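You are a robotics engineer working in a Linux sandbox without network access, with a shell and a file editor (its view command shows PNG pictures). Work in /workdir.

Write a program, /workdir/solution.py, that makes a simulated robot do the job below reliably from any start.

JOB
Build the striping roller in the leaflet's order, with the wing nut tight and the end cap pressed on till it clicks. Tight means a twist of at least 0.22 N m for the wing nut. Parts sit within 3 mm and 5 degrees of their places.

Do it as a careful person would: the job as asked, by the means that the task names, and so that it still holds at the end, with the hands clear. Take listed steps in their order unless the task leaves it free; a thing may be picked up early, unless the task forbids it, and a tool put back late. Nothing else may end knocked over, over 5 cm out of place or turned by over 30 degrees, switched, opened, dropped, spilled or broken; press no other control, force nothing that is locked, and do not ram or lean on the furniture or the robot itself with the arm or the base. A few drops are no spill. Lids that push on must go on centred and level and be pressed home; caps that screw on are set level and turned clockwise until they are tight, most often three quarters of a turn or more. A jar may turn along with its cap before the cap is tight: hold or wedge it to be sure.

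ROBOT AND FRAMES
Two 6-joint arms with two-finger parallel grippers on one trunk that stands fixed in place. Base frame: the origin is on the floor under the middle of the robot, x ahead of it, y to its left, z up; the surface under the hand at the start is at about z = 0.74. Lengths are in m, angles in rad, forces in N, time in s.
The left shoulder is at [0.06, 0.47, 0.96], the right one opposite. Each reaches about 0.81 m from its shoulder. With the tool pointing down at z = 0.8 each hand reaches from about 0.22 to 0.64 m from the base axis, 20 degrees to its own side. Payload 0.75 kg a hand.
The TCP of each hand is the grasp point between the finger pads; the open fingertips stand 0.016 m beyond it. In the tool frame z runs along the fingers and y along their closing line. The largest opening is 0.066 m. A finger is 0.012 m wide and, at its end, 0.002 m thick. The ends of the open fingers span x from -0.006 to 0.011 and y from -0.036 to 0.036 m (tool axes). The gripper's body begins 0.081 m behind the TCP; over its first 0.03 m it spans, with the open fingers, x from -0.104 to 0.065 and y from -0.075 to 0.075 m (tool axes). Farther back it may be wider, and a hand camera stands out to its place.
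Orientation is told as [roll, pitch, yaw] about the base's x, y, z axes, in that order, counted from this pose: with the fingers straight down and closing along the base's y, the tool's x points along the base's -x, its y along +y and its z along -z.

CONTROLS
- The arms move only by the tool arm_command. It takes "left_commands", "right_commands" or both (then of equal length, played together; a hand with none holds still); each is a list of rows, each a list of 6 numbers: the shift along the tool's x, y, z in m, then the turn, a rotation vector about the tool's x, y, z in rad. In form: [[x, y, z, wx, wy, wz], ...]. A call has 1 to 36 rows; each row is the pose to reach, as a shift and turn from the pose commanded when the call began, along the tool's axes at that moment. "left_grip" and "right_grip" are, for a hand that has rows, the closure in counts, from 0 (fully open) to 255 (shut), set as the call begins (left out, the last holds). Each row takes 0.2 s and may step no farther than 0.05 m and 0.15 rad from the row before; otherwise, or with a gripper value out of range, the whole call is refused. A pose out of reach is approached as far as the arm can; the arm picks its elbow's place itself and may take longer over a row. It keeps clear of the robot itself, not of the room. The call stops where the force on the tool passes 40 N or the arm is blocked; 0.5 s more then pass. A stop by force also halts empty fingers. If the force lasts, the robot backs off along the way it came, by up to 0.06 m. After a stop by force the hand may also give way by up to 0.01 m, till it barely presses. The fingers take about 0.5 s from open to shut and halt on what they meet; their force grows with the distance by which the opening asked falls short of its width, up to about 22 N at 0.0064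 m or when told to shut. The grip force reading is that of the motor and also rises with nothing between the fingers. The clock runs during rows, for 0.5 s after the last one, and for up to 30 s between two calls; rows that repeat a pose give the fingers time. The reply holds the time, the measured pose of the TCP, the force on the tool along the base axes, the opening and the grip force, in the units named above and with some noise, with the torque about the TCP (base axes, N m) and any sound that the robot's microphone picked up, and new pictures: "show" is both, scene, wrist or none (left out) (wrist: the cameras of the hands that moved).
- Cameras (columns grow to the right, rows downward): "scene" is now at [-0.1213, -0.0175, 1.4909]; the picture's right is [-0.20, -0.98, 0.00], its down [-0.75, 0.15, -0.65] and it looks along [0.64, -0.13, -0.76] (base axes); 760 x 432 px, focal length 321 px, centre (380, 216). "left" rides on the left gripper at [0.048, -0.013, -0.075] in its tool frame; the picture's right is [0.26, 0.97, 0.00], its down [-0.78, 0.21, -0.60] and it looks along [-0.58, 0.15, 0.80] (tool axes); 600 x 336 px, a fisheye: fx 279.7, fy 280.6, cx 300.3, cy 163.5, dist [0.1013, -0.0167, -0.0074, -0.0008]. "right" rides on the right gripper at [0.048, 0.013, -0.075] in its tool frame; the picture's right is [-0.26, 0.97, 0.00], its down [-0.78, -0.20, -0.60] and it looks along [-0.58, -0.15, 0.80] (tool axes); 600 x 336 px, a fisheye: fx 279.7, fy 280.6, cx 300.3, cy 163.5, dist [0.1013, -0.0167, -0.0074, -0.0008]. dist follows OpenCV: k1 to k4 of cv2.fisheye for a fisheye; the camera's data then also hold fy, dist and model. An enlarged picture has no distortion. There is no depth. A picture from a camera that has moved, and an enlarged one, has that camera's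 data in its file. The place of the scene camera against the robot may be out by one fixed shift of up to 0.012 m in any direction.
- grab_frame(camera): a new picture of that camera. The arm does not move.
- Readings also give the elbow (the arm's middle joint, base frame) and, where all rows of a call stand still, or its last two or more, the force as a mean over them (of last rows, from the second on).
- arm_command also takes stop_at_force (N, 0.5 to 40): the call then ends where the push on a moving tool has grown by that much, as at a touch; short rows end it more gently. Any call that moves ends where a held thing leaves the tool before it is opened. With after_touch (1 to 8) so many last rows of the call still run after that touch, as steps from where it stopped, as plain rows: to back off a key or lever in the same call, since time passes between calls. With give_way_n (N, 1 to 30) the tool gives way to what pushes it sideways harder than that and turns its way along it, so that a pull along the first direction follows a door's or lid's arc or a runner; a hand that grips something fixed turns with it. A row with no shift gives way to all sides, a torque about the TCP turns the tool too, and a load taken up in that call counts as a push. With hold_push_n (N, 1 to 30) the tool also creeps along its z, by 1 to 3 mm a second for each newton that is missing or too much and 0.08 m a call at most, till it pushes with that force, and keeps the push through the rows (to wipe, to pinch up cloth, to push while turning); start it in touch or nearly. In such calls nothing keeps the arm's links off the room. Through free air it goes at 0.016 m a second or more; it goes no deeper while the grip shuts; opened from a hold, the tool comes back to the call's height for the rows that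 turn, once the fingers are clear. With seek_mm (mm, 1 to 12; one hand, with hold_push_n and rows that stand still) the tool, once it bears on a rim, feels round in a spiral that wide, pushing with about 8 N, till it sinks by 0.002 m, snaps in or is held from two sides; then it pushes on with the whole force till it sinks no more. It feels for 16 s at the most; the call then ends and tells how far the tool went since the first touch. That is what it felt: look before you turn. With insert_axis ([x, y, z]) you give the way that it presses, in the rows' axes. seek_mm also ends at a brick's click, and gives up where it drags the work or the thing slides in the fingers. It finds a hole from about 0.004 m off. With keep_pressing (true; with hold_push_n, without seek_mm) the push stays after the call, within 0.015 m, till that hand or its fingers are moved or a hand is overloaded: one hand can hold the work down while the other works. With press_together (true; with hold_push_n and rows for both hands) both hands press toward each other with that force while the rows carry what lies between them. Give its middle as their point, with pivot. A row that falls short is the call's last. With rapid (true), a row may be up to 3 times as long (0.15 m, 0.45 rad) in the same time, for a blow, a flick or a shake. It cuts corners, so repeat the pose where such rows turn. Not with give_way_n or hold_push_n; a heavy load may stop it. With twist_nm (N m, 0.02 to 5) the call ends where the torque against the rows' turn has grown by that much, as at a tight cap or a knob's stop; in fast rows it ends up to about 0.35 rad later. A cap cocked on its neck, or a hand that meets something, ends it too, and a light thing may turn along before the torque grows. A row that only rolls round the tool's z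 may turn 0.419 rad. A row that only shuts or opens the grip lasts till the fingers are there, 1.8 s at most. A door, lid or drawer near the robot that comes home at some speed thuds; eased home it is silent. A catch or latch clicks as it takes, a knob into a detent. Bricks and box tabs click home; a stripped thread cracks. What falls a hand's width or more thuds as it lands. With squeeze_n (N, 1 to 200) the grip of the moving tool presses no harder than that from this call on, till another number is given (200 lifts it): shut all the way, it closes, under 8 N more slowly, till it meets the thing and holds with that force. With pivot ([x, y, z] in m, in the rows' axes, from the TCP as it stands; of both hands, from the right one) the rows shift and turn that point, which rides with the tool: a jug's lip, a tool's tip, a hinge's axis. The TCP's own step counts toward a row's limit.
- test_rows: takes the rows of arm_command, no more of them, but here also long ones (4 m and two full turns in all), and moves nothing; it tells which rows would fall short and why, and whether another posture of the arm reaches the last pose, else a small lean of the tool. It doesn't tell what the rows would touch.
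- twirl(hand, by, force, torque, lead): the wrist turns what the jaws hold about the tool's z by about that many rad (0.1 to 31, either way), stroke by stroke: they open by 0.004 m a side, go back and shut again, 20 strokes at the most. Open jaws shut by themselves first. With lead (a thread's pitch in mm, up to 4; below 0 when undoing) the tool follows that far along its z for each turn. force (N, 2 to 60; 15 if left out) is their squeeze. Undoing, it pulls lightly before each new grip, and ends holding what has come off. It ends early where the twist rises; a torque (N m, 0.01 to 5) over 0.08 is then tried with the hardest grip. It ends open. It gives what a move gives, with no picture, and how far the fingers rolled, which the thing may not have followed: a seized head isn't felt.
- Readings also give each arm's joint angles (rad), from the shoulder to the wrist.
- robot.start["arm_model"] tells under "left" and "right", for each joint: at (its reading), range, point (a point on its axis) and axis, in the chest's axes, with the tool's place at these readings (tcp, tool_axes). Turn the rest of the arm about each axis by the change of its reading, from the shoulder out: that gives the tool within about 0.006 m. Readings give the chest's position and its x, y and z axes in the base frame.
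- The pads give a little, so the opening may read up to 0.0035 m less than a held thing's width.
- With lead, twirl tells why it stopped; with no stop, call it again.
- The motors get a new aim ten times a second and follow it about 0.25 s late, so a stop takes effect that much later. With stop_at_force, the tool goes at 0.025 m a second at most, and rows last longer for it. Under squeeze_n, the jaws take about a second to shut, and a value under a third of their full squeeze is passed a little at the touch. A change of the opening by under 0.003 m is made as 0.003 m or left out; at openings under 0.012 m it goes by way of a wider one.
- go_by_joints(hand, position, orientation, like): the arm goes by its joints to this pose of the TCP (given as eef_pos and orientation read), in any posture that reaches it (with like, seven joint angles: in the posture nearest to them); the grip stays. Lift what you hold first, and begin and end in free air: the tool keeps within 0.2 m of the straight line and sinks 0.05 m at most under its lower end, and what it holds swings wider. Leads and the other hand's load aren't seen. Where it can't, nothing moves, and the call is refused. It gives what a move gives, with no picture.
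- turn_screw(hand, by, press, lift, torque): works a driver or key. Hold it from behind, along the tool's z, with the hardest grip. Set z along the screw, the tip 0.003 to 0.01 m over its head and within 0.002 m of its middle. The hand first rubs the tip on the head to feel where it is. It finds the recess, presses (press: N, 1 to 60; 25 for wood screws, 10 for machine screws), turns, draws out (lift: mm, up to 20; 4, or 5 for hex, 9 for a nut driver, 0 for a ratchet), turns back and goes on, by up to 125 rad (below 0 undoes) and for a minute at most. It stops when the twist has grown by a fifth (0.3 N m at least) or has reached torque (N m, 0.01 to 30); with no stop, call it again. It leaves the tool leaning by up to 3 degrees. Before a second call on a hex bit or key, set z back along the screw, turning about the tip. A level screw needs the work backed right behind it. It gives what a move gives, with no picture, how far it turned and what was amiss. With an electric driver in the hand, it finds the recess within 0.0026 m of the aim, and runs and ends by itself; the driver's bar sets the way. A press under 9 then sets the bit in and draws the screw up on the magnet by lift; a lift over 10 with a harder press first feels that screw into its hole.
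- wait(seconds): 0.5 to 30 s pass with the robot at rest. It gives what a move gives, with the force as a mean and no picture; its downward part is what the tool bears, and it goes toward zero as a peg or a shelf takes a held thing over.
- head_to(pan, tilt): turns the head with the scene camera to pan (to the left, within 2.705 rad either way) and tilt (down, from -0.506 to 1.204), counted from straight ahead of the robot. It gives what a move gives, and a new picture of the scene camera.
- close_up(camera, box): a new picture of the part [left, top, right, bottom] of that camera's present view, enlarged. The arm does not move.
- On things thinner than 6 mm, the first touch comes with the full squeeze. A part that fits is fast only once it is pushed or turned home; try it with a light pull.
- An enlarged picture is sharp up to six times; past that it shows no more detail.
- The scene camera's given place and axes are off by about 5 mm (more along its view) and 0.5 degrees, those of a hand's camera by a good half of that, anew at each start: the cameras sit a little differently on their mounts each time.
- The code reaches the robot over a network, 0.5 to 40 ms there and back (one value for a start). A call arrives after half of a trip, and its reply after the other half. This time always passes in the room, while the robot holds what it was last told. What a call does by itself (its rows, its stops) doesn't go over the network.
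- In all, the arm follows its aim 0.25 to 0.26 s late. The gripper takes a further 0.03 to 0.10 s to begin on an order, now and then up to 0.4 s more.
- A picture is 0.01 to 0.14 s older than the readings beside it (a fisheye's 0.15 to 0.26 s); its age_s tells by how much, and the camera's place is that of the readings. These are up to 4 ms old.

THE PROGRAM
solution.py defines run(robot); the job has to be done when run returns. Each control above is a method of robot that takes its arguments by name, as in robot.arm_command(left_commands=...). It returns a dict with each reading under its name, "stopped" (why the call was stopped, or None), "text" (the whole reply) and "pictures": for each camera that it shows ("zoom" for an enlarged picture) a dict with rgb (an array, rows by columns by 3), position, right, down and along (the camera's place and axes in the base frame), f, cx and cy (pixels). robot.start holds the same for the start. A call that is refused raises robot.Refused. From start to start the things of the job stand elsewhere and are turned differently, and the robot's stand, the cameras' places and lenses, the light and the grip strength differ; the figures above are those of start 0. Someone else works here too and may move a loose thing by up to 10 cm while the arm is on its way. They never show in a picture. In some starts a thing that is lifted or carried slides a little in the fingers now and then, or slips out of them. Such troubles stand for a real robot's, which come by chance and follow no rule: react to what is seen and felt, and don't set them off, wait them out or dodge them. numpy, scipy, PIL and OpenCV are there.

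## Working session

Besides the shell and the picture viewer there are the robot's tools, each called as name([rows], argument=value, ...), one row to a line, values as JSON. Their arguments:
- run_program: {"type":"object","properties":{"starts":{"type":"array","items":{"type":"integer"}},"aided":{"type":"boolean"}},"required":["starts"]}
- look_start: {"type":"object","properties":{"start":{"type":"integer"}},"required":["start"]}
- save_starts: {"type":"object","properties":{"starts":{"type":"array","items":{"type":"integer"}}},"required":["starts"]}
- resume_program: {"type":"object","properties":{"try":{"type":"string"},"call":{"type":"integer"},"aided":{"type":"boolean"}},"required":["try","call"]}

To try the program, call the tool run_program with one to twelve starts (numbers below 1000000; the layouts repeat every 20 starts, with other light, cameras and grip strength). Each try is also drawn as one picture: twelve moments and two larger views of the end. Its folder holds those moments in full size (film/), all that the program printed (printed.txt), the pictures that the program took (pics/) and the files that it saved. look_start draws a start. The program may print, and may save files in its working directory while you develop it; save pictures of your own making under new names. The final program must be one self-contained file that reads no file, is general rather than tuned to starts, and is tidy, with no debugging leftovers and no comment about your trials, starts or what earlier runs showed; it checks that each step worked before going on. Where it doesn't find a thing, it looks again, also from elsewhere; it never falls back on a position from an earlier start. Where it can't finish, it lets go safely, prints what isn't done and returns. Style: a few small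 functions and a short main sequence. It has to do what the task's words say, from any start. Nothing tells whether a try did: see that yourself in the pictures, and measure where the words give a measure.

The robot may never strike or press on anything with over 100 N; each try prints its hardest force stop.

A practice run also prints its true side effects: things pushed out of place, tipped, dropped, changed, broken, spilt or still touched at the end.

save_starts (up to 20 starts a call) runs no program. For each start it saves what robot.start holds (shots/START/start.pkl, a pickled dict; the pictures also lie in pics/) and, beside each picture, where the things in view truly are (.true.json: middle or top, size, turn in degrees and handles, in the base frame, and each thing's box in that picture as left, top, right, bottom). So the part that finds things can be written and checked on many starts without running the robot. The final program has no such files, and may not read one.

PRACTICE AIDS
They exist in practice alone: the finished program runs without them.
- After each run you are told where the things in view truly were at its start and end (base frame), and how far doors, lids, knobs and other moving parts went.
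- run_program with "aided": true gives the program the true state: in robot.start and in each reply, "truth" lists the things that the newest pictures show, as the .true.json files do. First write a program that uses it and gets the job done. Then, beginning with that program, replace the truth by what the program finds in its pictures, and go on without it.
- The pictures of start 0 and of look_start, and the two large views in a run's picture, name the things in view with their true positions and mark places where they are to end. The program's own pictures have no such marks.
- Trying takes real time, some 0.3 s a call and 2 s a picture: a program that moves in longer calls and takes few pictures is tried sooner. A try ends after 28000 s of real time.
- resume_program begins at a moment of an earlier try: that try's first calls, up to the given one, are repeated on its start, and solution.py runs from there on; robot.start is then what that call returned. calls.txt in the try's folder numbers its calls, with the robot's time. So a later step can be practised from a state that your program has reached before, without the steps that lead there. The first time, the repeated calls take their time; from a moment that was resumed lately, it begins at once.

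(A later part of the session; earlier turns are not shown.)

```bash
cd /workdir; cat dev/b.sh dev/base.py dev/kin.py dev/arm3.py dev/hand.py
```

```text
cd /workdir/dev; cat base.py kin.py arm3.py vis.py t2.py hand.py "$@" > ../solution.py; python3 -c "exec(open('../solution.py').read())"
import numpy as np, cv2, pickle, time
from scipy import ndimage as ndi
from scipy.spatial.transform import Rotation as Rot
np.set_printoptions(precision=4,suppress=True,linewidth=160)
R0=np.diag([-1.,1,-1])
def rpy2R(a): return Rot.from_euler('xyz',a).as_matrix()@R0
def R2rpy(R): return Rot.from_matrix(R@R0).as_euler('xyz')
def aim(az,tilt,roll=0): return rpy2R([0,-np.radians(tilt),np.radians(az)])@Rot.from_rotvec([0,0,np.radians(roll)]).as_matrix()
class Log:
    def __init__(s,robot):
        s.r=robot; s.start=robot.start; s.Refused=robot.Refused; s.log=[]; s.last=dict(robot.start)
    def __getattr__(s,n):
        def f(tag=None,**k):
            r=getattr(s.r,n)(**k)
            q={a:b for a,b in r.items() if a!='pictures'}
            q['pictures']={c:{a:b for a,b in p.items() if a!='rgb'} for c,p in r.get('pictures',{}).items()}
            s.log.append((n,k,q,tag)); s.last.update(r)
            return r
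        return f
    def dump(s,name='log.pkl'):
        st={a:b for a,b in s.start.items() if a!='pictures'}
        pickle.dump((st,s.log),open(name,'wb'))
class Arm:
    def __init__(s,robot,side):
        s.rb=robot; s.side=side; s.p,s.R=s.meas()
    def meas(s):
        l=s.rb.last; return np.array(l[s.side+'_eef_pos']),rpy2R(l[s.side+'_orientation'])
    def joints(s,p,R,**k):
        r=s.rb.go_by_joints(hand=s.side,position=list(map(float,p)),orientation=list(map(float,R2rpy(R))),tag=(s.side,np.array(p),R),**k)
        s.p,s.R=np.array(p,float),R; return r
    def row(s,p,R): return [float(x) for x in np.r_[s.R.T@(np.array(p)-s.p),Rot.from_matrix(s.R.T@R).as_rotvec()]]
    def path(s,poses,grip=None,**k):
        rows=[s.row(p,R) for p,R in poses]
        k[s.side+'_commands']=rows
        if grip is not None: k[s.side+'_grip']=grip
        r=s.rb.arm_command(tag=(s.side,np.array(poses[-1][0]),poses[-1][1]),**k)
        s.p,s.R=np.array(poses[-1][0],float),poses[-1][1]
        return r
    def to(s,p,R=None,step=0.03,hold=0,**k):
        R=s.R if R is None else R; p=np.array(p,float)
        w=Rot.from_matrix(s.R.T@R).as_rotvec()
        n=int(max(1,np.ceil(np.linalg.norm(p-s.p)/step),np.ceil(np.linalg.norm(w)/0.12)))
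        P=[(s.p+(p-s.p)*t,s.R@Rot.from_rotvec(w*t).as_matrix()) for t in np.arange(1,n+1)/n]
        P+=P[-1:]*hold
        for i in range(0,len(P),36): r=s.path(P[i:i+36],**k)
        return r
def project(p,X):
    d=np.array(X)-p['position']; x,y,z=d@p['right'],d@p['down'],d@p['along']
    if p.get('model')=='fisheye':
        r=np.hypot(x,y); t=np.arctan2(r,z); k=p['dist']; td=t*(1+k[0]*t**2+k[1]*t**4+k[2]*t**6+k[3]*t**8)
        return np.stack([p['cx']+p['f']*td*x/r,p['cy']+p['fy']*td*y/r],-1)
    return np.stack([p['cx']+p['f']*x/z,p['cy']+p.get('fy',p['f'])*y/z],-1)
class Kin:
    def __init__(s,start,side):
        m=start['arm_model'][side]; J=[0,1,3,4,5,6]; s.J=J
        c=np.array(start['chest position'])
        s.at=np.array(m['at'])[J]; s.pt=np.array(m['point'])[J]+c
        a=np.array(m['axis'])[J]; s.ax=a/np.linalg.norm(a,axis=1)[:,None]
        s.p0=np.array(m['tcp'])+c; s.R0=Rot.from_matrix(np.array(m['tool_axes']).T).as_matrix()
        s.range=np.array(m['range'])[J]
    def fk(s,q,jac=False):
        R=np.eye(3); t=np.zeros(3); A=[];P=[]
        for a,p,M in zip(s.ax,s.pt,Rot.from_rotvec(s.ax*(q-s.at)[:,None]).as_matrix()):
            A.append(R@a); P.append(R@p+t)
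            t=t+R@(p-M@p); R=R@M
        p=R@s.p0+t; Rt=R@s.R0
        if not jac: return p,Rt
        A=np.array(A); return p,Rt,np.vstack([np.cross(A,p-np.array(P)).T,A.T])
    def ik(s,p,R,q):
        q=np.array(q,float)
        for i in range(40):
            a,B,J=s.fk(q,True); e=np.r_[p-a,Rot.from_matrix(R@B.T).as_rotvec()]
            if np.abs(e).max()<1e-6: break
            d=np.linalg.solve(J.T@J+1e-7*np.eye(6),J.T@e); q+=d*min(1,0.3/np.abs(d).max())
        return q
def grav(K,q):
    R=np.eye(3); t=np.zeros(3); P=[]
    for a,p,M in zip(K.ax,K.pt,Rot.from_rotvec(K.ax*(q-K.at)[:,None]).as_matrix()):
        P.append(R@p+t); t=t+R@(p-M@p); R=R@M
    tcp,_,J=K.fk(q,True); e,w=P[2],P[4]; s=P[1]
    C=[(0.79,s+(e-s)*0.7,2),(0.74,(e+w)/2,3),(0.115,w,5),(0.65,w+0.5*(tcp-w),6)]
    return np.array([sum(np.cross(c-P[j],[0,0,-9.81*m])@J[3:,j] for m,c,n in C if j<n) for j in range(6)])
UP=np.array([0,0,1.])
def turn(v): return Rot.from_rotvec(v).as_matrix()
def rotvec(R): return Rot.from_matrix(R).as_rotvec()
class Short(Exception): pass
class Arm3:
    def __init__(s,rb,side):
        s.rb=rb; s.side=side; s.K=Kin(rb.start,side); s.sh=s.K.pt[1]
        s.q=s.K.at.copy(); s.read(); s.cp,s.cR=s.p.copy(),s.R.copy(); s.slip=np.zeros(6); s.bias=np.zeros(6)
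    def read(s):
        l=s.rb.last; s.p=np.array(l[s.side+'_eef_pos']); s.R=rpy2R(l[s.side+'_orientation'])
        q=np.array(l[s.side+'_joint angles'])[s.K.J]; a,B,J=s.K.fk(q,True)
        s.q=q+np.linalg.solve(J[:3].T@J[:3]+1e-3*np.eye(6),J[:3].T@(s.p-a)); s.width=l[s.side+'_gripper_width']
        s.force=np.array(l[s.side+'_contact_force'])
    def az(s,p): return np.degrees(np.arctan2(p[1]-s.sh[1],p[0]-s.sh[0]))
    def out(s,p): d=np.r_[(np.array(p)-s.sh)[:2],0]; return d/np.linalg.norm(d)
    def solve(s,p,tilt,roll=0,yaw=None,q=None):
        free=[0,1,2,4,5] if yaw is None else [0,1,2,3,4,5]
        R=aim(s.az(p)+(yaw or 0),tilt,roll); q=np.array([-np.radians(s.az(p)) if s.side=='left' else s.q[0],0.4,1.5,0,0.6,0]) if q is None else q.copy()
        if yaw is None: q[3]=0
        for i in range(60):
            a,B,J=s.K.fk(q,True); e=np.r_[p-a,0.2*rotvec(R@B.T)]; J=np.vstack([J[:3],0.2*J[3:]])[:,free]
            d=np.linalg.solve(J.T@J+1e-7*np.eye(len(free)),J.T@e); q[free]+=d*min(1,0.3/(np.abs(d).max()+1e-12))
            if np.abs(d).max()<1e-6: break
        if np.abs(e).max()>1e-3 or q[2]<0.25: raise Short(f'{p} {tilt} {q}')
        return q
    def offs(s,q,slip):
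        t=grav(s.K,q)
        c=np.array([0,-4-2.17*t[1],-2.6*t[2],0,-1.5,0]); h=np.array([2+0.2*t[1],3.5+1.65*t[1],2.2*t[2],0,2.5,0])
        return (c+h*slip)/1000+s.bias
    def send(s,poses,grip=None,**k):
        P=[]; p0,Ra=s.cp,s.cR
        for p,R in poses:
            w=rotvec(Ra.T@R); n=int(max(1,np.ceil(np.linalg.norm(p-p0)/0.048),np.ceil(np.linalg.norm(w)/0.145)))
            P+=[(p0+(p-p0)*t,Ra@turn(w*t)) for t in np.arange(1,n+1)/n]; p0,Ra=p,R
        if grip is not None: k[s.side+'_grip']=int(grip)
        for i in range(0,len(P),36):
            k[s.side+'_commands']=[np.r_[s.cR.T@(p-s.cp),rotvec(s.cR.T@R)].tolist() for p,R in P[i:i+36]]
            r=s.rb.arm_command(tag=(s.side,*P[i:i+36][-1]),**k); s.cp,s.cR=P[i:i+36][-1]; s.read()
            t=[l for l in r['text'].split('\n') if not l.startswith(('left_','right_','chest','head','clock')) and 'joints allow' not in l]
            if t: print('   >>',len(s.rb.log),t)
            if 'out of reach' in r['text']: raise Short(r['text'])
            if r['stopped']: s.cp,s.cR=s.p,s.R; break
        return r
    def play(s,Q,hold=1,**k):
        q=s.q; out=[]; slip=s.slip.copy()
        for qn in Q:
            new=np.clip(slip+(qn-q)/0.0007,-1,1)
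            if not out and np.abs(new-slip)[1:3].max()>0.5: out.append(s.K.fk(np.r_[q[:3],qn[3],q[4],qn[5]]+s.offs(q,new)) if np.abs(qn-q)[[3,5]].max()<0.02 else s.K.fk(q+s.offs(q,new)))
            slip=new; q=qn; out.append(s.K.fk(q+s.offs(q,slip)))
        s.slip=slip; s.goal=q
        return s.send(out+out[-1:]*hold,**k)
    def line(s,p,tilt=None,roll=None,step=0.03,**k):
        tilt=s.tilt if tilt is None else tilt; roll=s.roll if roll is None else roll
        p=np.array(p,float); d=np.linalg.norm(p-s.p)
        n=int(max(1,np.ceil(d/step),np.ceil(abs(tilt-s.tilt)/6),np.ceil(abs(roll-s.roll)/6)))
        T=list(np.arange(1,n+1)/n)
        if d/n>0.004: T=T[:-1]+[1-0.4/n,1-0.1/n,1]
        Q=[]; q=s.q
        for t in T: q=s.solve(s.p+(p-s.p)*t,s.tilt+(tilt-s.tilt)*t,s.roll+(roll-s.roll)*t,q=q); Q.append(q)
        s.tilt,s.roll=tilt,roll
        return s.play(Q,**k)
    def settle(s,p,tol=0.0007,n=4):
        for i in range(n):
            if np.linalg.norm(s.p-p)<tol: break
            s.line(p)
        return np.linalg.norm(s.p-p)
    def grip(s,g,n=3,**k): return s.send([(s.cp,s.cR)]*n,grip=g,**k)
    def jump(s,p,tilt,roll=0,yaw=None):
        q=s.solve(np.array(p,float),tilt,roll,yaw); s.slip=np.sign(q-s.q); q=q+s.offs(q,s.slip); p,R=s.K.fk(q)
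        like=np.zeros(7); like[s.K.J]=q
        r=s.rb.go_by_joints(hand=s.side,position=p.tolist(),orientation=R2rpy(R).tolist(),like=like.tolist())
        s.cp,s.cR=p,R; s.tilt,s.roll=tilt,roll; s.read(); return r
def snap(rb,name,cam,box=None):
    r=rb.close_up(camera=cam,box=[float(b) for b in box]) if box is not None else rb.grab_frame(camera=cam)
    p=r['pictures']['zoom' if box is not None else cam]
    cv2.imwrite(name+'.png',p['rgb'][:,:,::-1]); rb.log[-1]=rb.log[-1][:3]+(name,)
    return r
def truth(r,name,near):
    T=[t for t in r.get('truth',[]) if t['name']==name]
    return min(T,key=lambda t:np.linalg.norm(np.array(t['centre'])-near)) if T else None
def spy(rb,name,X,w=45):
    u,v=project(rb.scene,X); return snap(rb,name,'scene',[u-w*1.76,v-w,u+w*1.76,v+w])
def run(robot):
    rb=Log(robot)
    try: main(rb)
    except Short as e: print('SHORT',str(e)[-400:])
    finally: rb.dump()
TILT=45
HEIGHT={'disc':.008,'narrow':.011,'short':.009,'long':.016,'wide':.026,'nut':0.0102,'cap':0.0136}
FITS=[]
SPAN={k:v.r for k,v in SHAPES.items()}|{'nut':0.021}
class Hand(Arm3):
    def __init__(s,rb,side,start):
        s.rb=rb; s.side=side; s.K=Kin(start,side); s.sh=s.K.pt[1]
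        s.q=s.K.at.copy(); s.read(); s.cp,s.cR=s.p.copy(),s.R.copy(); s.slip=np.zeros(6); s.bias=np.zeros(6)
        cam=start['pictures'][side]; s.cam={k:v for k,v in cam.items() if k!='rgb'}; s.size=np.array(cam['rgb'].shape[1::-1])
        s.mount=(cam['position']-s.p)@s.R; s.lens=np.array([cam['right'],cam['down'],cam['along']])@s.R
        s.corner=np.array([0.005,0,0.016]); s.aimed=s.p.copy()
    def __getstate__(s): return {k:v for k,v in s.__dict__.items() if k!='rb'}
    @property
    def tip(s): return s.p+s.R@s.corner
    @property
    def eye(s): return s.p+s.R@s.mount
    def line(s,p,*a,**k):
        s.aimed=np.array(p,float); return super().line(p,*a,**k)
    def play(s,Q,hold=1,planar=False,k0=False,**k):
        q=s.q; out=[]; slip=s.slip.copy()
        for qn in Q:
            new=np.clip(slip+(qn-q)/0.0007,-1,1)
            if (not out or k0) and np.abs(new-slip)[1:3].max()>0.5: out.append(q+s.offs(q,new))
            slip=new; q=qn; out.append(q+s.offs(q,slip))
        if planar:
            slip[0]=s.slip[0]
            for q in out: q[[0,3,5]]=s.qc[[0,3,5]]
        s.slip=slip; s.qc=out[-1]; s.goal=Q[-1]
        return s.send([s.K.fk(q) for q in out+out[-1:]*hold],**k)
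    def swing(s,p,tol=0.0005):
        for i in range(12):
            e=np.radians(s.az(p)-s.az(s.p))*s.K.ax[0][2]; d=np.sign(e)
            if abs(e)*np.linalg.norm((p-s.sh)[:2])<tol: break
            s.qc[0]+=d*max(0.6*abs(e),0.0006)+(d-s.slip[0])*0.0012; s.slip[0]=d
            s.send([s.K.fk(s.qc)])
    def settle(s,p,tol=0.0007,high=0.002):
        o=s.out(p); aim_=p.copy(); n=len(s.rb.log)
        for i in range(8):
            e=p-s.p
            if abs(e@o)<tol and abs(e[2])<high: break
            if i: aim_+=0.4*(o*(e@o)+UP*e[2])
            q=s.solve(aim_,s.tilt,s.roll,q=s.q)
            s.play([s.solve(aim_+h*UP,s.tilt,s.roll,q=q) for h in (0.004,0.002,0.0006)]+[q],planar=True)
        s.swing(p); s.aimed=aim_; return len(s.rb.log)-n
    def arc(s,pivot,yaw,step=5,**k):
        """Turns the tool about the upright through pivot, to this yaw from the arm's plane."""
        up=s.axle[1][:,2]; p,R=s.K.fk(s.goal); y0=getattr(s,'yaw',0); n=int(np.ceil(abs(yaw-y0)/step)); q=s.goal; Q=[]
        for a in np.radians(yaw-y0)*np.arange(1,n+1)/n: T=turn(a*up); q=s.K.ik(pivot+T@(p-pivot),T@R,q); Q.append(q)
        s.yaw=yaw; return s.play(Q,**k)
    def nudge(s,e,**k): return s.line(s.aimed+e,**k)
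    def view(s,X,half):
        x,y,z=d=s.lens@((X-s.eye)@s.R); c=s.cam; r=np.hypot(x,y); t=np.arctan2(r,z); t*=np.polyval(np.r_[c['dist'][::-1],1],t*t)
        w=np.clip(c['f']*half/np.linalg.norm(d),50,s.size[1]/2); m=np.clip([c['cx']+c['f']*t*x/r,c['cy']+c['fy']*t*y/r],w,s.size-w)
        V=View(s.rb.close_up(camera=s.side,box=np.r_[m-w,m+w].tolist())['pictures']['zoom']); V.n=len(s.rb.log); return V
    def calibrate(s):
        V=View(s.rb.close_up(camera=s.side,box=[165,0,435,270])['pictures']['zoom']); V.n=len(s.rb.log)
        a=np.arange(-0.008,0.0081,0.001); C=s.tip+np.stack(np.meshgrid(a,a,a),-1).reshape(-1,3)@s.R.T
        f=max((V.refine(FINGERS,c,R,stiff=0.3) for _,c,R in V.search(FINGERS,C,[s.R],0.0008)),key=lambda f:f[0])
        s.corner=(f[1]-s.p)@s.R; FITS.append((V.n,'fingers',f)); print(s.side,'fingers',round(f[0],2),s.corner*1000)
    def attitude(s,a,b):
        """Tilt and roll that turn the direction a, which rides with the tool, to b."""
        w=np.degrees(np.cross(a,b)); o=s.out(s.p)
        return s.tilt-w@np.cross(UP,o),s.roll+w@o/np.sin(np.radians(s.tilt))
    def bring(s,point,target,tilt=None,roll=None,**k):
        tilt=s.tilt if tilt is None else tilt; roll=s.roll if roll is None else roll
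        return s.line(target-aim(s.az(target),tilt,roll)@((point-s.p)@s.R),tilt,roll,**k)
    def travel(s,p,z,tilt=TILT,roll=0):
        z=max(z,p[2])
        if s.p[2]<z-0.01: s.line(np.r_[s.p[:2],z])
        s.line(np.r_[p[:2],z],tilt,roll,step=0.04)
        if z>p[2]: s.line(p)
def find(V,kind,c,R,across,deep,lean=0,yaws=(0,),hide=None):
    f=locate(V,SHAPES[kind],c,R,across,deep,lean,yaws,hide); FITS.append((V.n,kind,f)); return f
def wrap(a,half=90): return (a+half)%(2*half)-half
def heading(R): return np.degrees(np.arctan2(R[1,0],R[0,0]))
def pick(A,kind,guess,tilt=TILT):
    o=A.out(guess); A.travel(guess-(0.06 if tilt>20 else 0.01)*o+0.075*UP,0.87,tilt)
    yaws=np.radians(np.arange(0,180,10)) if kind=='nut' else (0,)
    sc,c,R=find(A.view(guess,0.065),kind,guess,np.eye(3),0.035,0.035,0.07,yaws); print('  far',A.side,kind,round(sc,2),(c-guess)*1000,R[:,2],round(wrap(A.az(c)-heading(R))))
    low=max(0.0015 if tilt>20 else 0.003,HEIGHT[kind]/2-0.005); t=np.radians(tilt)
    if tilt<20: A.line(A.p,tilt,wrap(A.az(c)-heading(R)),grip=110)
    grasp=lambda:c+R[:,2]*low+0.005*np.cos(2*t)*A.R[:,0]
    for gap in (0.035,0.014,0):
        A.bring(A.tip,grasp()+gap*R[:,2],*(A.attitude(A.R@[-np.sin(t),0,-np.cos(t)],R[:,2]) if gap and tilt>20 else (None,None)))
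        w=0.015 if gap>0.02 else 0.008; f=find(A.view(c+0.005*UP,SPAN[kind]*1.3+w+0.004),kind,c,R,w,w); f[0]<0.55 and print('  near',gap,round(f[0],2))
        if f[0]>0.55: sc,c,R=f
    for k in range(2):
        e=grasp()-A.tip
        if np.abs(e).max()<0.0012: break
        A.nudge(e*0.7)
    A.grip(255,5); foot=(c-A.p)@A.R; Rt=A.R.T@R; z=A.p[2]; A.line(A.p+0.05*UP)
    c=A.p+A.R@foot; sc,c,R=find(A.view(c+0.005*UP,SPAN[kind]*1.3+0.008),kind,c,A.R@Rt,0.005,0.005,0.05)
    print('  held',round(sc,2),A.width,(A.tip-c)@np.array([o,np.cross(UP,o),UP]).T*1000,R[:,2],tr(A.rb,kind,A.p))
    A.held=((c-A.p)@A.R,A.R.T@R); A.floor=z
    return A.width>0.005
def held(A): return A.p+A.R@A.held[0],A.R@A.held[1]
def put(A,spot,wings=None):
    roll=A.roll if wings is None else A.roll+wrap(heading(held(A)[1])+A.az(spot)-A.az(A.p)-wings)
    A.travel(np.r_[spot[:2],A.floor+0.025],0.85,A.tilt,roll)
    for k in range(14):
        A.nudge(-0.004*UP)
        if A.p[2]-A.aimed[2]>0.004: break
    print('  put',k,A.p[2]-A.floor)
    A.line(A.p); A.grip(0,4); A.line(A.p+0.07*UP)
NAMES={'disc':'end disc','narrow':'narrow foam ring','wide':'wide foam ring','short':'short spacer','long':'long spacer','nut':'wing nut','cap':'end cap'}
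TH={'disc':.008,'narrow':.011,'short':.009,'long':.016,'wide':.026,'nut':0.017,'cap':0.016}
def tr(rb,kind,near):
    t=truth(rb.last,NAMES[kind],near); return t and (t['centre'],t['tilt'],t['yaw'])
def basis(A): o=A.out(AX); return np.array([o,np.cross(UP,o),UP])
def survey(A,stands,bare=0.06):
    o=A.out(AX); c,Q=AX,np.eye(3)
    for k,(back,up) in enumerate(stands):
        A.travel(c-back*o+up*UP,0.90); V=A.view(c-0.02*UP,0.04 if k else 0.07)
        sc,c,Q,_,m=find_axle(V,c,Q,0.02,0.02,[-0.03,0,0.03],bare) if k else find_axle(V,c,Q,0.035,0.035,np.arange(-0.15,0.16,0.03),bare)
        FITS.append((V.n,'axle',(sc,c,Q))); print('  survey',A.side,round(sc,2),round(m,2),basis(A)@(c-AX)*1000,basis(A)@Q[:,2])
    A.axle=c,Q; A.post=A.aimed
def rod(V,c,Q,bare,hide=None):
    sh=Shape(4,(-min(60,bare*1000),-2),[]); sc,b,P=locate(V,sh,c,Q,0.005,0.001,0,hide=hide,stiff=0.04 if bare>0.04 else 0.1)
    x=unit(np.cross(P[:,2],c-V.eye)); c=c+x*(((b-c)@x)); FITS.append((V.n,'axle',(sc,c,P))); return sc,c,P,x
def post(L):
    if np.linalg.norm(L.aimed-L.post)>0.001: L.travel(L.post,0.90)
    V=L.view(L.axle[0]-0.02*UP,0.04); sc,c,Q,_,m=find_axle(V,*L.axle,0.008,0.004,[0],0.028); FITS.append((V.n,'axle',(sc,c,Q)))
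    print('  post',round(sc,2),round(m,2),(c-L.axle[0])*1000,Q[:,2]); L.axle=c,Q
def mis(R,L,kind,bare):
    c,Q=held(R); V=R.view(c-0.005*UP,max(SPAN[kind]*1.3+0.008,0.03)); s1,c1,Q1=find(V,kind,c,Q,0.002,0.002); R.held=((c1-R.p)@R.R,R.R.T@Q1)
    s2,a1,P1,x1=rod(V,*R.axle,bare,lambda X:behind(V,X,c1,Q1,kind))
    W=L.view(L.axle[0]+0.003*UP,0.042); T=turn(np.cross(P1[:,2],L.axle[1][:,2]))
    s3,c2,Q2=find(W,kind,L.axle[0]+T@(c1-a1),T@Q1,0.005,0.003,0.04); s4,a2,P2,x2=rod(W,*L.axle,bare,lambda X:behind(W,X,c2,Q2,kind))
    up=P1[:,2]; M=np.array([x1,T.T@x2,up]); y2=unit(np.cross(x2,a2-W.eye)); N=np.array([x1,T.T@x2,T.T@y2])
    d=np.linalg.solve(N,[(a1-c1)@x1,(a2-c2)@x2,(a2-c2)@y2]); lean=np.linalg.solve(M,[(up-Q1[:,2])@x1,(P2-Q2)[:,2]@x2,0])
    R.axle=c1+d,P1; gap=-d@up
    return (s1,s2,s3,s4),d+gap*up,gap,lean
def behind(V,X,c,R,kind):
    a=(X-c)@R; e=(V.eye-c)@R; t=np.linspace(0,0.4,30)[:,None,None]; P=a+(e-a)*t
    return ((np.hypot(P[...,0],P[...,1])<SHAPES[kind].r+0.001)&(P[...,2]>-0.001)&(P[...,2]<HEIGHT[kind]+0.001)).any(0)
def thread(R,L,kind,bare,depth=0.010,over=0.008):
    B=basis(R); R.travel(R.axle[0]+0.045*UP,0.97,R.tilt,R.roll)
    c,Q=held(R); R.bring(c,R.axle[0]+0.014*UP,*R.attitude(Q[:,2],R.axle[1][:,2]))
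    for k in range(16):
        sc,e,gap,lean=mis(R,L,kind,bare); up=R.axle[1][:,2]; t=truth(R.rb.last,NAMES[kind],AX)
        print('  ',k,np.round(sc,2),'e',np.round(B[:2]@e*1000,1),'gap %.1f'%(gap*1000),'lean',np.round(np.degrees(B[:2]@lean),1),'T',t and np.round(B@(AX-t['centre']+TH[kind]/2*UP)*1000,1),t and t['tilt'])
        if min(sc[:3])<0.25: raise Short('fit')
        if gap<-0.003 or (gap<0.001 and not depth and k): break
        if gap>0.007 and np.linalg.norm(lean)>0.025: c=held(R)[0]; R.bring(c,c+e-(gap-0.009)*up,*R.attitude(up,unit(up+lean)))
        elif gap>0.008 or gap<0.0005 or np.linalg.norm(e)>0.003: print('     settle',R.settle(R.p+e-(gap-0.0045)*up))
        else:
            g=R.p+e-(gap-0.004)*up; n=R.settle(g); a=B@(R.p-g); R.nudge(-(0.004+over)*up,step=0.003,planar=True); print('     peck',n,np.round(a*1000,1),np.round(B@(R.p-g)*1000,1))
    else: raise Short('thread')
    if depth: R.nudge(-depth*up,step=0.004)
def letgo(A):
    A.grip(0,4); A.line(A.p-0.04*A.out(AX)+0.05*UP); print('  let go',stack(A.rb)[-1:])
def fetch(R,L,kind):
    for k in range(5):
        T=free(R.rb.grab_frame(camera='scene'),NAMES[kind])
        if not T: R.travel(np.array(HOME['right']),0.97); L.travel(np.array([0.42,0.44,1.0]),0.97); continue
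        c=np.array(min(T,key=lambda t:np.linalg.norm(np.array(t['centre'])-R.sh))['centre'])-TH[kind]/2*UP
        if np.linalg.norm((c-R.sh)[:2])>0.70:
            R.travel(np.array(HOME['right']),0.97); L.posted=None
            if pick(L,kind,c,5 if kind=='nut' else TILT): put(L,SPOT,R.az(SPOT) if kind=='nut' else None)
            else: L.grip(0)
            post(L); continue
        if np.linalg.norm(L.aimed-L.post)>0.001: post(L)
        if pick(R,kind,c): return
        R.grip(0)
    raise Short('fetch')
def begin(rb):
    L=Hand(rb,'left',rb.start); R=Hand(rb,'right',rb.start); L.posted=None
    R.jump([0.38,-0.14,0.86],0); R.calibrate(); R.jump(HOME['right'],TILT)
    L.jump([0.52,0.22,0.86],5); L.calibrate(); L.jump([0.45,0.2,0.92],TILT); survey(L,[(0.15,0.02),(0.15,0.04)])
    survey(R,[(0.14,0.02),(0.07,0.02),(0.02,0.02)]); R.travel(np.array(HOME['right']),0.97)
    rb.scene=rb.head_to(pan=0.0,tilt=0.8)['pictures']['scene']
    return L,R
def run(robot):
    global print
    import builtins; out=open('log.txt','w'); print=lambda *a:builtins.print(*a,file=out,flush=True)
    rb=Log(robot)
    try: main(rb)
    except Short as e: print('SHORT',str(e)[-400:]); builtins.print('SHORT',str(e)[-200:])
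    finally: rb.dump(); pickle.dump(FITS,open('fits.pkl','wb'))
def checkpoint(name,*a):
    print('CHECKPOINT',name,len(a[0].rb.log))
```

```bash
cd /workdir; cat dev/nut.py dev/e12.py dev/e14.py dev/e15.py dev/res.py dev/mkres.py dev/fits.py dev/lib.py; cat dev/t2.py
```

```text
SWING=33
ON=Shape(9,(0.8,9.5),SHAPES['nut'].circles,SHAPES['nut'].wing,4)
def frame(R,c,up): o=R.out(c); o=unit(o-up*(o@up)); return np.array([o,np.cross(up,o),up]).T
def stance(R,c,up,yaw,q,side=0):
    """Joints that set the fingertips on both sides of the upright through c."""
    T=frame(R,c,up)@aim(yaw,TILT)
    return R.K.ik(c-T@(R.corner+[0,side,0]),T,q)
def sweep(R,centre,up,y0,y1,step,low=0.003,sink=0,**k):
    n=int(np.ceil(abs(y1-y0)/step)); Q=[]; q=R.q
    for i,y in enumerate(np.linspace(y0,y1,n+1)[min(n,1):]): q=stance(R,centre(y)+(low-sink*min(1,(i+1)/3))*up,up,y,q); Q.append(q)
    return R.play(Q,**k)
def see_nut(R,c,up,across):
    B=frame(R,c,up); V=R.view(c+0.004*UP,0.03+across); C=lattice(c,V.eye,across,across,0.001,3)
    out=[V.search(ON,C,[B@turn(UP*a) for a in np.radians(np.arange(y,y+30,5))],0.0008,1)[0] for y in range(0,180,30)]
    f=sc,c,Q=max((V.refine(ON,c,Q,stiff=[0.04,0.04,0.002]) for _,c,Q in sorted(out,key=lambda f:-f[0])[:3]),key=lambda f:f[0]); FITS.append((V.n,'nut',f)); u=Q[:,2]
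    C=V.search(SHAPES['disc'],c-np.arange(0.006,0.02,0.0005)[:,None]*u,[Q],0.0008,2); f=s2,c2,Q2=max((V.refine(SHAPES['disc'],b,Q,stiff=0.04) for _,b,_ in C),key=lambda f:f[0]); FITS.append((V.n,'disc',f))
    return (sc,s2),c,wrap(heading(B.T@Q)),(c-c2)@u-0.008
def plan(w):
    hub=min(SWING,w+25) if w<SWING+26 else -99; tips=wrap(w+90); tips=min(SWING,tips+5) if tips<SWING+10 else -99
    return max(hub,tips)
def spin(R,c,up,n=16,stop=0.0009):
    rb=R.rb; B=frame(R,c,up)
    def go(P):
        Q=[]; q=R.q; finger=(R.corner-[0,0.033,0]); p=R.p+R.R@finger
        for x in P:
            x=c+B@x/1000; n=int(np.ceil(np.linalg.norm(x-p)/0.013))
            for t in np.r_[np.arange(1,n+1)/n,1]: y=p+(x-p)*t; q=R.solve(y-aim(R.az(y+0.033*B[:,1]),R.tilt,R.roll)@finger,R.tilt,R.roll,q=q); Q.append(q)
            p=x
        return R.play(Q,k0=True,hold=0)
    go([(0,-28,35),(0,-28,10)])
    for k in range(n):
        sc,c1,w,gap=see_nut(R,c,up,0.005); wing=(90-w+25)%180-25
        print(k,len(rb.log),np.round(sc,2),'wing %.0f gap %.2f'%(wing,gap*1000),np.round((c1-c)@B*1000,1),np.round((R.tip-0.033*R.R[:,1]-c1)@B*1000,1),tr(rb,'nut',AX),tr(rb,'disc',AX),rb.last['clock']); c=c1
        if gap<stop: break
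        r=go([(24,-28,10),(24,-13,10),(-14,-13,10),(-14,21,10),(-15,-28,10)])
        if r['stopped']: break
    return c
def screw(R,twist=0.3,n=14):
    rb=R.rb; a,Q=R.axle; up=Q[:,2]; c=a-0.0195*up; R.travel(c+0.06*UP,0.96,R.tilt,R.roll); R.bring(R.tip,c+0.025*UP)
    sc,c,w,gap=see_nut(R,c,up,0.008); print('nut',np.round(sc,2),(c-a)*1000,w,gap)
    c=spin(R,c,up); checkpoint('spun',R); R.bring(R.tip,c+0.03*UP); R.bring(R.tip,c+0.003*UP)
    C={}; y=0
    for y1 in (0,-SWING,SWING):
        sweep(R,lambda t:C.get(0,c),up,y,y1,8); y=y1; sc,c,w,gap=see_nut(R,C.get(0,c),up,0.007); C[y]=c
        print('  cal',y,np.round(sc,2),basis(R)@(c-a)*1000,round(w,1),gap,tr(rb,'nut',AX))
    Y=np.array(list(C)); P=np.polyfit(Y,np.array(list(C.values())),2); off=np.zeros(3); centre=lambda t:np.array([t*t,t,1])@P+off
    for k in range(n):
        for j in range(3):
            y0=plan(w); sweep(R,centre,up,y,y0,8); y=y0
            sc,c,w,gap=see_nut(R,centre(y),up,0.004); d=c-centre(y); off+=d*[0.3,0.3,1]
            if abs(plan(w)-y)<8: break
        R.swing(R.p+c-R.tip,0.001)
        e=basis(R)@(c+0.003*up-R.tip); t0=tr(rb,'nut',AX)
        r0=R.grip(255,4); wd=R.width; r=sweep(R,centre,up,y,-SWING,4,sink=0.001,twist_nm=twist)
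        y1=wrap(np.degrees(np.arctan2(R.R[1,2],R.R[0,2]))-R.az(c),180); 
        print(k,len(rb.log),np.round(sc,2),'w %.0f y %.0f->%.0f'%(w,y,y1),'gap %.2f'%(gap*1000),'e',np.round(e*1000,1),t0,wd,R.width,r0['right_wrist_torque'],r['right_contact_force'],r['right_wrist_torque'])
        if r['stopped']:
            r=rb.wait(seconds=0.5); print('   ',r['right_contact_force'],r['right_wrist_torque']); twist+=0.1
        R.grip(0,3); w=wrap(w+y1-y); y=y1
        if twist>0.55: break
    sc,c,w,gap=see_nut(R,centre(y),up,0.004); print(sc,w,gap,tr(rb,'nut',AX)); R.line(R.p+0.05*UP)
def main(rb):
    L,R=begin(rb); bare=0.163
    for kind in 'disc narrow short narrow long wide long narrow short narrow disc'.split():
        print(kind); fetch(R,L,kind); thread(R,L,kind,bare); letgo(R); bare-=HEIGHT[kind]
    R.travel(np.array(HOME['right']),0.97); checkpoint('stack',L,R)
def main(rb):
    L,R=resume(rb); R.jump(HOME['right'],TILT); L.jump([0.48,0.07,0.97],TILT); survey(L,[(0.15,0.04)],0.028)
    survey(R,[(0.10,0.025),(0.02,0.025)],0.028); R.travel(np.array(HOME['right']),0.97)
    fetch(R,L,'nut'); thread(R,L,'nut',0.027,depth=0.006); letgo(R); checkpoint('set',L,R); print(R.axle,R.roll,R.tilt)
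    L.travel(np.array([0.42,0.3,1.0]),0.97); screw(R)
    r=rb.wait(seconds=2); print(r['right_contact_force'],r['right_wrist_torque']); R.grip(0,4); print(stack(rb)[-2:])
def cap(R,L):
    rb=R.rb; fetch(R,L,'cap'); thread(R,L,'cap',0.028,depth=0)
    for k in range(9):
        r=R.nudge(-0.005*R.axle[1][:,2],step=0.002,planar=True); sc,e,gap,lean=mis(R,L,'cap',0.028)
        print(k,np.round(sc,2),np.round(basis(R)@e*1000,1),'gap %.1f'%(gap*1000),np.round((R.p-R.aimed)*1000,1),r['right_contact_force'],tr(rb,'cap',AX),truth(rb.last,'roller frame',AX)['centre'])
        if 'click' in r['text']: break
    letgo(R)
def main(rb):
    L,R=begin(rb)
    fetch(R,L,'nut'); thread(R,L,'nut',0.06,depth=0.006); letgo(R)
    L.travel(np.array([0.42,0.3,1.0]),0.97)
    a,Q=R.axle; up=Q[:,2]; c=a-0.0195*up; R.travel(c+0.06*UP,0.96,R.tilt,R.roll); R.bring(R.tip,c+0.025*UP)
    sc,c,w,gap=see_nut(R,c,up,0.008); print('nut',np.round(sc,2),(c-a)*1000,w,gap)
    spin(R,c,up,12,-1); R.line(R.p+0.05*UP); R.travel(np.array(HOME['right']),0.97)
    cap(R,L)
START={'stopped': None, 'clock': 0.0, 'left_eef_pos': [0.276, 0.2216, 1.1498], 'left_orientation': [0.009, 0.008, -0.002], 'left_contact_force': [0.5, -0.2, -0.8], 'left_wrist_torque': [0.0, -0.01, 0.03], 'left_gripper_width': 0.066, 'left_gripper_force': 0.1, 'left_joint angles': [0.855, -0.049, 0.0, 1.326, 0.002, 1.878, 0.852], 'left_elbow': [0.0889, 0.436, 1.2631], 'right_eef_pos': [0.3429, -0.0803, 1.031], 'right_orientation': [-0.014, 0.01, 0.005], 'right_contact_force': [0.6, -0.5, 0.0], 'right_wrist_torque': [-0.01, 0.0, -0.02], 'right_gripper_width': 0.066, 'right_gripper_force': 0.0, 'right_joint angles': [0.942, 0.459, 0.0, 1.018, 0.0, 1.682, 0.935], 'right_elbow': [0.17, -0.3188, 1.2021], 'chest position': [0.0001, -0.0001, 0.9601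], 'chest axes': [[1.0, 0.0, 0.0], [0.0, 1.0, 0.0], [0.0, 0.0, 1.0]], 'head pan, tilt': [0.127, 0.927], 'arm_model': {'left': {'at': [0.85451, -0.04957, 0.00017, 1.32628, 0.00105, 1.87815, 0.85172], 'range': [[-3.05433, 3.05433], [-1.81514, 1.22173], [0.0, 0.0], [0.03491, 3.10669], [-3.05433, 3.05433], [-1.8326, 2.19911], [-3.05433, 3.05433]], 'point': [[0.06, 0.47, -0.048], [0.06, 0.47, 0.0], [0.06, 0.47, 0.0], [0.0893, 0.4364, 0.3026], [0.215, 0.292, 0.3606], [0.2778, 0.2198, 0.3895], [0.2768, 0.2208, 0.2848]], 'axis': [[0.0, 0.0, -1.0], [0.7543, 0.6565, 0.0], [0.0, 0.0, 0.0], [0.7543, 0.6565, 0.0], [-0.6284, 0.7219, -0.2899], [0.7545, 0.6563, -0.001], [0.0095, -0.0093, 0.9999]], 'slides': [False, False, False, False, False, False, False], 'tcp': [0.276, 0.2216, 0.1898], 'tool_axes': [[-1.0, 0.0024, 0.0087], [0.0024, 1.0, 0.0093], [-0.0087, 0.0093, -0.9999]]}, 'right': {'at': [0.94265, 0.45937, 0.0, 1.01735, 0.00052, 1.68267, 0.93619], 'range': [[-3.05433, 3.05433], [-1.81514, 1.22173], [0.0, 0.0], [0.03491, 3.10669], [-3.05433, 3.05433], [-1.8326, 2.19911], [-3.05433, 3.05433]], 'point': [[0.06, -0.47, -0.0481], [0.06, -0.47, 0.0], [0.06, -0.47, 0.0], [0.1695, -0.3192, 0.2425], [0.2866, -0.1581, 0.2613], [0.3451, -0.0775, 0.2707], [0.3439, -0.079, 0.1659]], 'axis': [[0.0, 0.0, 1.0], [-0.8091, 0.5877, 0.0], [0.0, 0.0, 0.0], [-0.8091, 0.5877, 0.0], [0.5851, 0.8055, 0.0939], [-0.8091, 0.5877, 0.0005], [-0.0109, -0.0141, -0.9998]], 'slides': [False, False, False, False, False, False, False], 'tcp': [0.343, -0.0804, 0.071], 'tool_axes': [[-0.9999, -0.0056, 0.0102], [-0.0057, 0.9999, -0.0141], [-0.0101, -0.0141, -0.9998]]}}, 'pictures': {'left': {'position': [0.2285, 0.2087, 1.2258], 'right': [-0.2541, 0.967, 0.0127], 'down': [0.7821, 0.1977, 0.591], 'along': [0.5691, 0.1602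, -0.8065], 'f': 279.7, 'cx': 300.3, 'cy': 163.5, 'fy': 280.6, 'dist': [0.1013, -0.0167, -0.0074, -0.0008], 'model': 'fisheye', 'age_s': 0.193}, 'right': {'position': [0.2956, -0.0666, 1.1057], 'right': [0.2494, 0.9683, -0.0151], 'down': [0.784, -0.1927, 0.5902], 'along': [0.5685, -0.1591, -0.8072], 'f': 279.7, 'cx': 300.3, 'cy': 163.5, 'fy': 280.6, 'dist': [0.1013, -0.0167, -0.0074, -0.0008], 'model': 'fisheye', 'age_s': 0.223}}}
CORNER={'right': [0.011266518491539833, 0.004672881859611144, 0.012059398150047716], 'left': [0.006590156522563448, -0.0014974035254297015, 0.015528395015621574]}
def resume(rb):
    now=dict(rb.last); H=[]
    for p in START['pictures'].values(): p['rgb']=np.zeros((336,600,3)); p['dist']=np.array(p['dist']); p['position']=np.array(p['position'])
    for s in ('left','right'):
        rb.last=dict(START); A=Hand(rb,s,START); A.corner=np.array(CORNER[s]); H.append(A)
    rb.last={**START,**now}
    for A in H: A.read(); A.tilt,A.roll=45,0
    return H
import sys,pickle,base64,json,zlib,numpy as np
exec(open('/workdir/dev/lib.py').read())
run=sys.argv[1]; st,log=pickle.load(open(run+'/log.pkl','rb')); F=pickle.load(open(run+'/fits.pkl','rb'))
st={k:v for k,v in st.items() if k not in('truth','text')}; st['pictures']={s:json.load(open(f'{run}/pics/000_{s}.json')) for s in ('left','right')}
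C={}
for n,kind,f in F:
    if kind=='fingers':
        s=log[n-1][1]['camera']; last=dict(st)
        for x in log[:n]: last.update(x[2])
        C[s]=((f[1]-last[s+'_eef_pos'])@rpy2R(last[s+'_orientation'])).tolist()
def plain(x): return x.tolist() if isinstance(x,np.ndarray) else {k:plain(v) for k,v in x.items()} if isinstance(x,dict) else x
open('/workdir/dev/res.py','w').write(f'START={plain(st)!r}\nCORNER={C!r}\n'+'''def resume(rb):
    now=dict(rb.last); H=[]
    for p in START['pictures'].values(): p['rgb']=np.zeros((336,600,3)); p['dist']=np.array(p['dist']); p['position']=np.array(p['position'])
    for s in ('left','right'):
        rb.last=dict(START); A=Hand(rb,s,START); A.corner=np.array(CORNER[s]); H.append(A)
    rb.last={**START,**now}
    for A in H: A.read(); A.tilt,A.roll=45,0
    return H
''')
print(len(log),C)
exec(open('/workdir/dev/lib.py').read())
import json,functools
@functools.lru_cache(None)
def index(run):
    st,log=pickle.load(open(run+'/log.pkl','rb')); files=[f for f in sorted(glob.glob(run+'/pics/*.png'),key=lambda f:int(os.path.basename(f).split('_')[0])) if '/000_' not in f]
    calls=[(i+1,p) for i,(n,k,r,t) in enumerate(log) for p in r['pictures'].values()]
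    if len(files)!=len(calls): print('pics',len(files),len(calls))
    return {n:dict(p,file=f) for (n,p),f in zip(calls,files)}
def pic(run,n): return view(dict(index(run)[n]))
if __name__=='__main__':
    run=sys.argv[1]; F=pickle.load(open(run+'/fits.pkl','rb')); sel=eval('np.r_[%s]'%sys.argv[2]); size=int(sys.argv[3]) if len(sys.argv)>3 else 200; pad=float(sys.argv[4]) if len(sys.argv)>4 else 1.5
    print(len(F)); sheet([draw(pic(run,F[i][0]),SHAPES.get(F[i][1],FINGERS),*F[i][2][1:3],f'{i} #{F[i][0]} {F[i][1]} {F[i][2][0]:.2f}',size,pad) for i in sel if i<len(F)],1400//size)
import sys,glob,os
for f in ('base','kin','arm3','vis'): exec(open(f'/workdir/dev/{f}.py').read())
def load(run):
    st,log=pickle.load(open(run+'/log.pkl','rb')); D={}; last=dict(st)
    for n,k,r,t in log:
        last.update(r)
        if isinstance(t,str):
            p=dict(list(r['pictures'].values())[0]); p['file']=f'{run}/{t}.png'; p['truth']=r.get('truth'); p['last']=dict(last); D[t]=p
    return D
def view(p): p['rgb']=cv2.imread(p['file'])[:,:,::-1].copy(); return View(p)
def draw(V,shape,c,R,text='',size=300,pad=1.25):
    P,uv,n=V.edges(shape,c,R); ok=((uv>0)&(uv<V.rgb.shape[1::-1])).all(1); ok=ok if ok.any() else ~ok; m=(uv[ok].min(0)+uv[ok].max(0))/2; w=max(np.ptp(uv[ok],axis=0).max()*pad,40); k=size/w
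    im=cv2.warpAffine(V.rgb[:,:,::-1],np.array([[-k,0,size/2+k*m[0]],[0,-k,size/2+k*m[1]]]),(size,size),flags=cv2.INTER_CUBIC)
    for p in uv: cv2.circle(im,tuple(np.int32((size/2-k*(p-m))*8)),7,(0,255,0),-1,cv2.LINE_AA,3)
    cv2.putText(im,text,(2,12),0,0.42,(0,0,0),3); cv2.putText(im,text,(2,12),0,0.42,(255,255,255),1); return im
def sheet(I,cols,name='/workdir/v/a.png'):
    I=I+[I[0]*0]*(-len(I)%cols); cv2.imwrite(name,np.vstack([np.hstack(I[i:i+cols]) for i in range(0,len(I),cols)]))
NAMES={'disc':'end disc','narrow':'narrow foam ring','wide':'wide foam ring','short':'short spacer','long':'long spacer','nut':'wing nut','cap':'end cap'}
AX=np.array([0.6069,-0.0384,0.927]); TILT=45
ORDER=['end disc','narrow foam ring','short spacer','narrow foam ring','long spacer','wide foam ring','long spacer','narrow foam ring','short spacer','narrow foam ring','end disc']
H={'end disc':.008,'narrow foam ring':.011,'short spacer':.009,'long spacer':.016,'wide foam ring':.026,'wing nut':0.017,'end cap':0.016}
HOME={'left':[0.42,0.30,0.97],'right':[0.36,-0.22,0.97]}; SPOT=np.array([0.40,0.02,0.756])
ZB={}
def free(r,name):
    return [t for t in r['truth'] if t['name']==name and np.linalg.norm(np.array(t['centre'])[:2]-AX[:2])>0.02]
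def stack(rb): return sorted([(t['centre'][2],t['name'],t['centre'][:2],t['tilt'],t['yaw']) for t in rb.grab_frame(camera='scene')['truth'] if np.linalg.norm(np.array(t['centre'])[:2]-AX[:2])<0.02])
def touch(A,g):
    for k in range(14):
        z=0.783-0.002*k; A.line(np.r_[g[:2],z])
        if A.p[2]-z>0.003: break
    ZB[A.side]=A.p[2]+0.002; print('touch',A.side,A.p[2],k)
BOX=[190,0,410,220]
def pick(rb,A,name,c,n,ahead=0.005):
    for k in range(4):
        u=A.out(c); g=np.r_[(c-ahead*u)[:2],ZB.get(A.side,0.78)]
        A.line(np.r_[(g-0.015*u)[:2],max(A.p[2]-0.05,0.87)],TILT,step=0.04)
        if k==0: snap(rb,f'{n}_h',A.side)
        A.line(g-0.015*u+0.035*UP)
        r=snap(rb,f'{n}_a{k}',A.side,BOX); t=truth(r,name,c); c2=np.array(t['centre'])
        if np.linalg.norm(c2-c)<0.002: break
        print('moved',c,c2); c=c2; A.line(A.p+0.06*UP)
        if np.linalg.norm((c-A.sh)[:2])>0.715: return False
    if A.side not in ZB: touch(A,g); g[2]=ZB[A.side]; A.line(g+0.006*UP)
    else: A.line(g+0.004*UP)
    A.line(g); snap(rb,f'{n}_b',A.side,BOX)
    A.grip(255,5); A.z=A.p[2]
    A.line(A.p+0.08*UP); r=snap(rb,f'{n}_d',A.side,BOX); t=truth(r,name,A.p); d=(t['centre']-A.p)*1000
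    print(n,name,A.side,'width',A.width,'held',np.round([d@u,d@np.cross(UP,u),d[2]],1),t['tilt'])
    return A.width>0.005
def relay(rb,L,name,c,n):
    if not pick(rb,L,name,c,f'{n}L'): L.grip(0); return
    g=SPOT-0.008*L.out(SPOT); L.line(np.r_[g[:2],0.85]); L.line(np.r_[g[:2],L.z]); L.grip(0,4); L.line(L.p+0.08*UP); L.line(HOME['left'],step=0.04)
def fetch(rb,L,R,name,n):
    for k in range(5):
        c=np.array(min(free(rb.grab_frame(camera='scene'),name),key=lambda t:np.linalg.norm(np.array(t['centre'])-R.sh))['centre'])
        if np.linalg.norm((c-R.sh)[:2])>0.70: R.line(HOME['right'],step=0.04); relay(rb,L,name,c,f'{n}_{k}'); continue
        if pick(rb,R,name,c,f'{n}_{k}R'): return
        R.grip(0)
    raise Short('fetch')
def both(rb,name,cam='left',X=AX,w=50):
    p=rb.grab_frame(camera=cam)['pictures'][cam]; u,v=project(p,X); return snap(rb,name,cam,[u-w,v-w,u+w,v+w])
def thread(rb,A,name,n,depth=0.016):
    h=H[name]; u=A.out(AX); B=np.array([u,np.cross(UP,u),UP])
    A.line(np.r_[A.p[:2],0.975],step=0.04); A.line(AX-0.008*u+0.032*UP); rng=np.random.default_rng(len(rb.log)); ax=AX.copy()
    for j in range(10):
        for k in range(4):
            t=truth(rb.grab_frame(camera=A.side),name,A.p); e=ax+(h/2+0.003)*UP-t['centre']
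            if np.abs(e[:2]).max()<0.0008 and abs(e[2])<0.0016: break
            if np.linalg.norm(e)>0.04: raise Short('lost')
            A.line(A.p+e)
        snap(rb,f'{n}_e{j}',A.side,[225,10,375,160]); g=A.p.copy(); c0=np.array(t['centre'])
        A.line(g-0.010*UP,step=0.003); r=snap(rb,f'{n}_f{j}',A.side,[225,10,375,160]); t=truth(r,name,A.p)
        print('  peck',j,k,np.round(B@(c0-AX)*1000,1),np.round(B@(t['centre']-AX-h/2*UP)*1000,1),np.round(B@(A.p-g)*1000,1),t['tilt'],truth(r,'roller frame',AX)['centre'])
        if t['centre'][2]-h/2<AX[2]-0.0025: break
        A.line(g+0.002*UP); ax=AX+np.r_[rng.uniform(-1,1,2)*0.001*min(1+j/2,2),0]
    else: raise Short('peck')
    if depth: A.line(A.p-depth*UP,step=0.004); snap(rb,f'{n}_g',A.side,[225,10,375,160])
def letgo(rb,A,n):
    A.grip(0,4); A.line(A.p-0.04*A.out(AX)+0.05*UP); snap(rb,f'{n}_k',A.side); print('  let go',stack(rb)[-1:])
def setup(rb,head=True):
    L=Arm3(rb,'left'); R=Arm3(rb,'right')
    R.jump(HOME['right'],TILT); L.jump(HOME['left'],TILT)
    rb.scene=rb.head_to(pan=0.0,tilt=0.75)['pictures']['scene']
    return L,R
```

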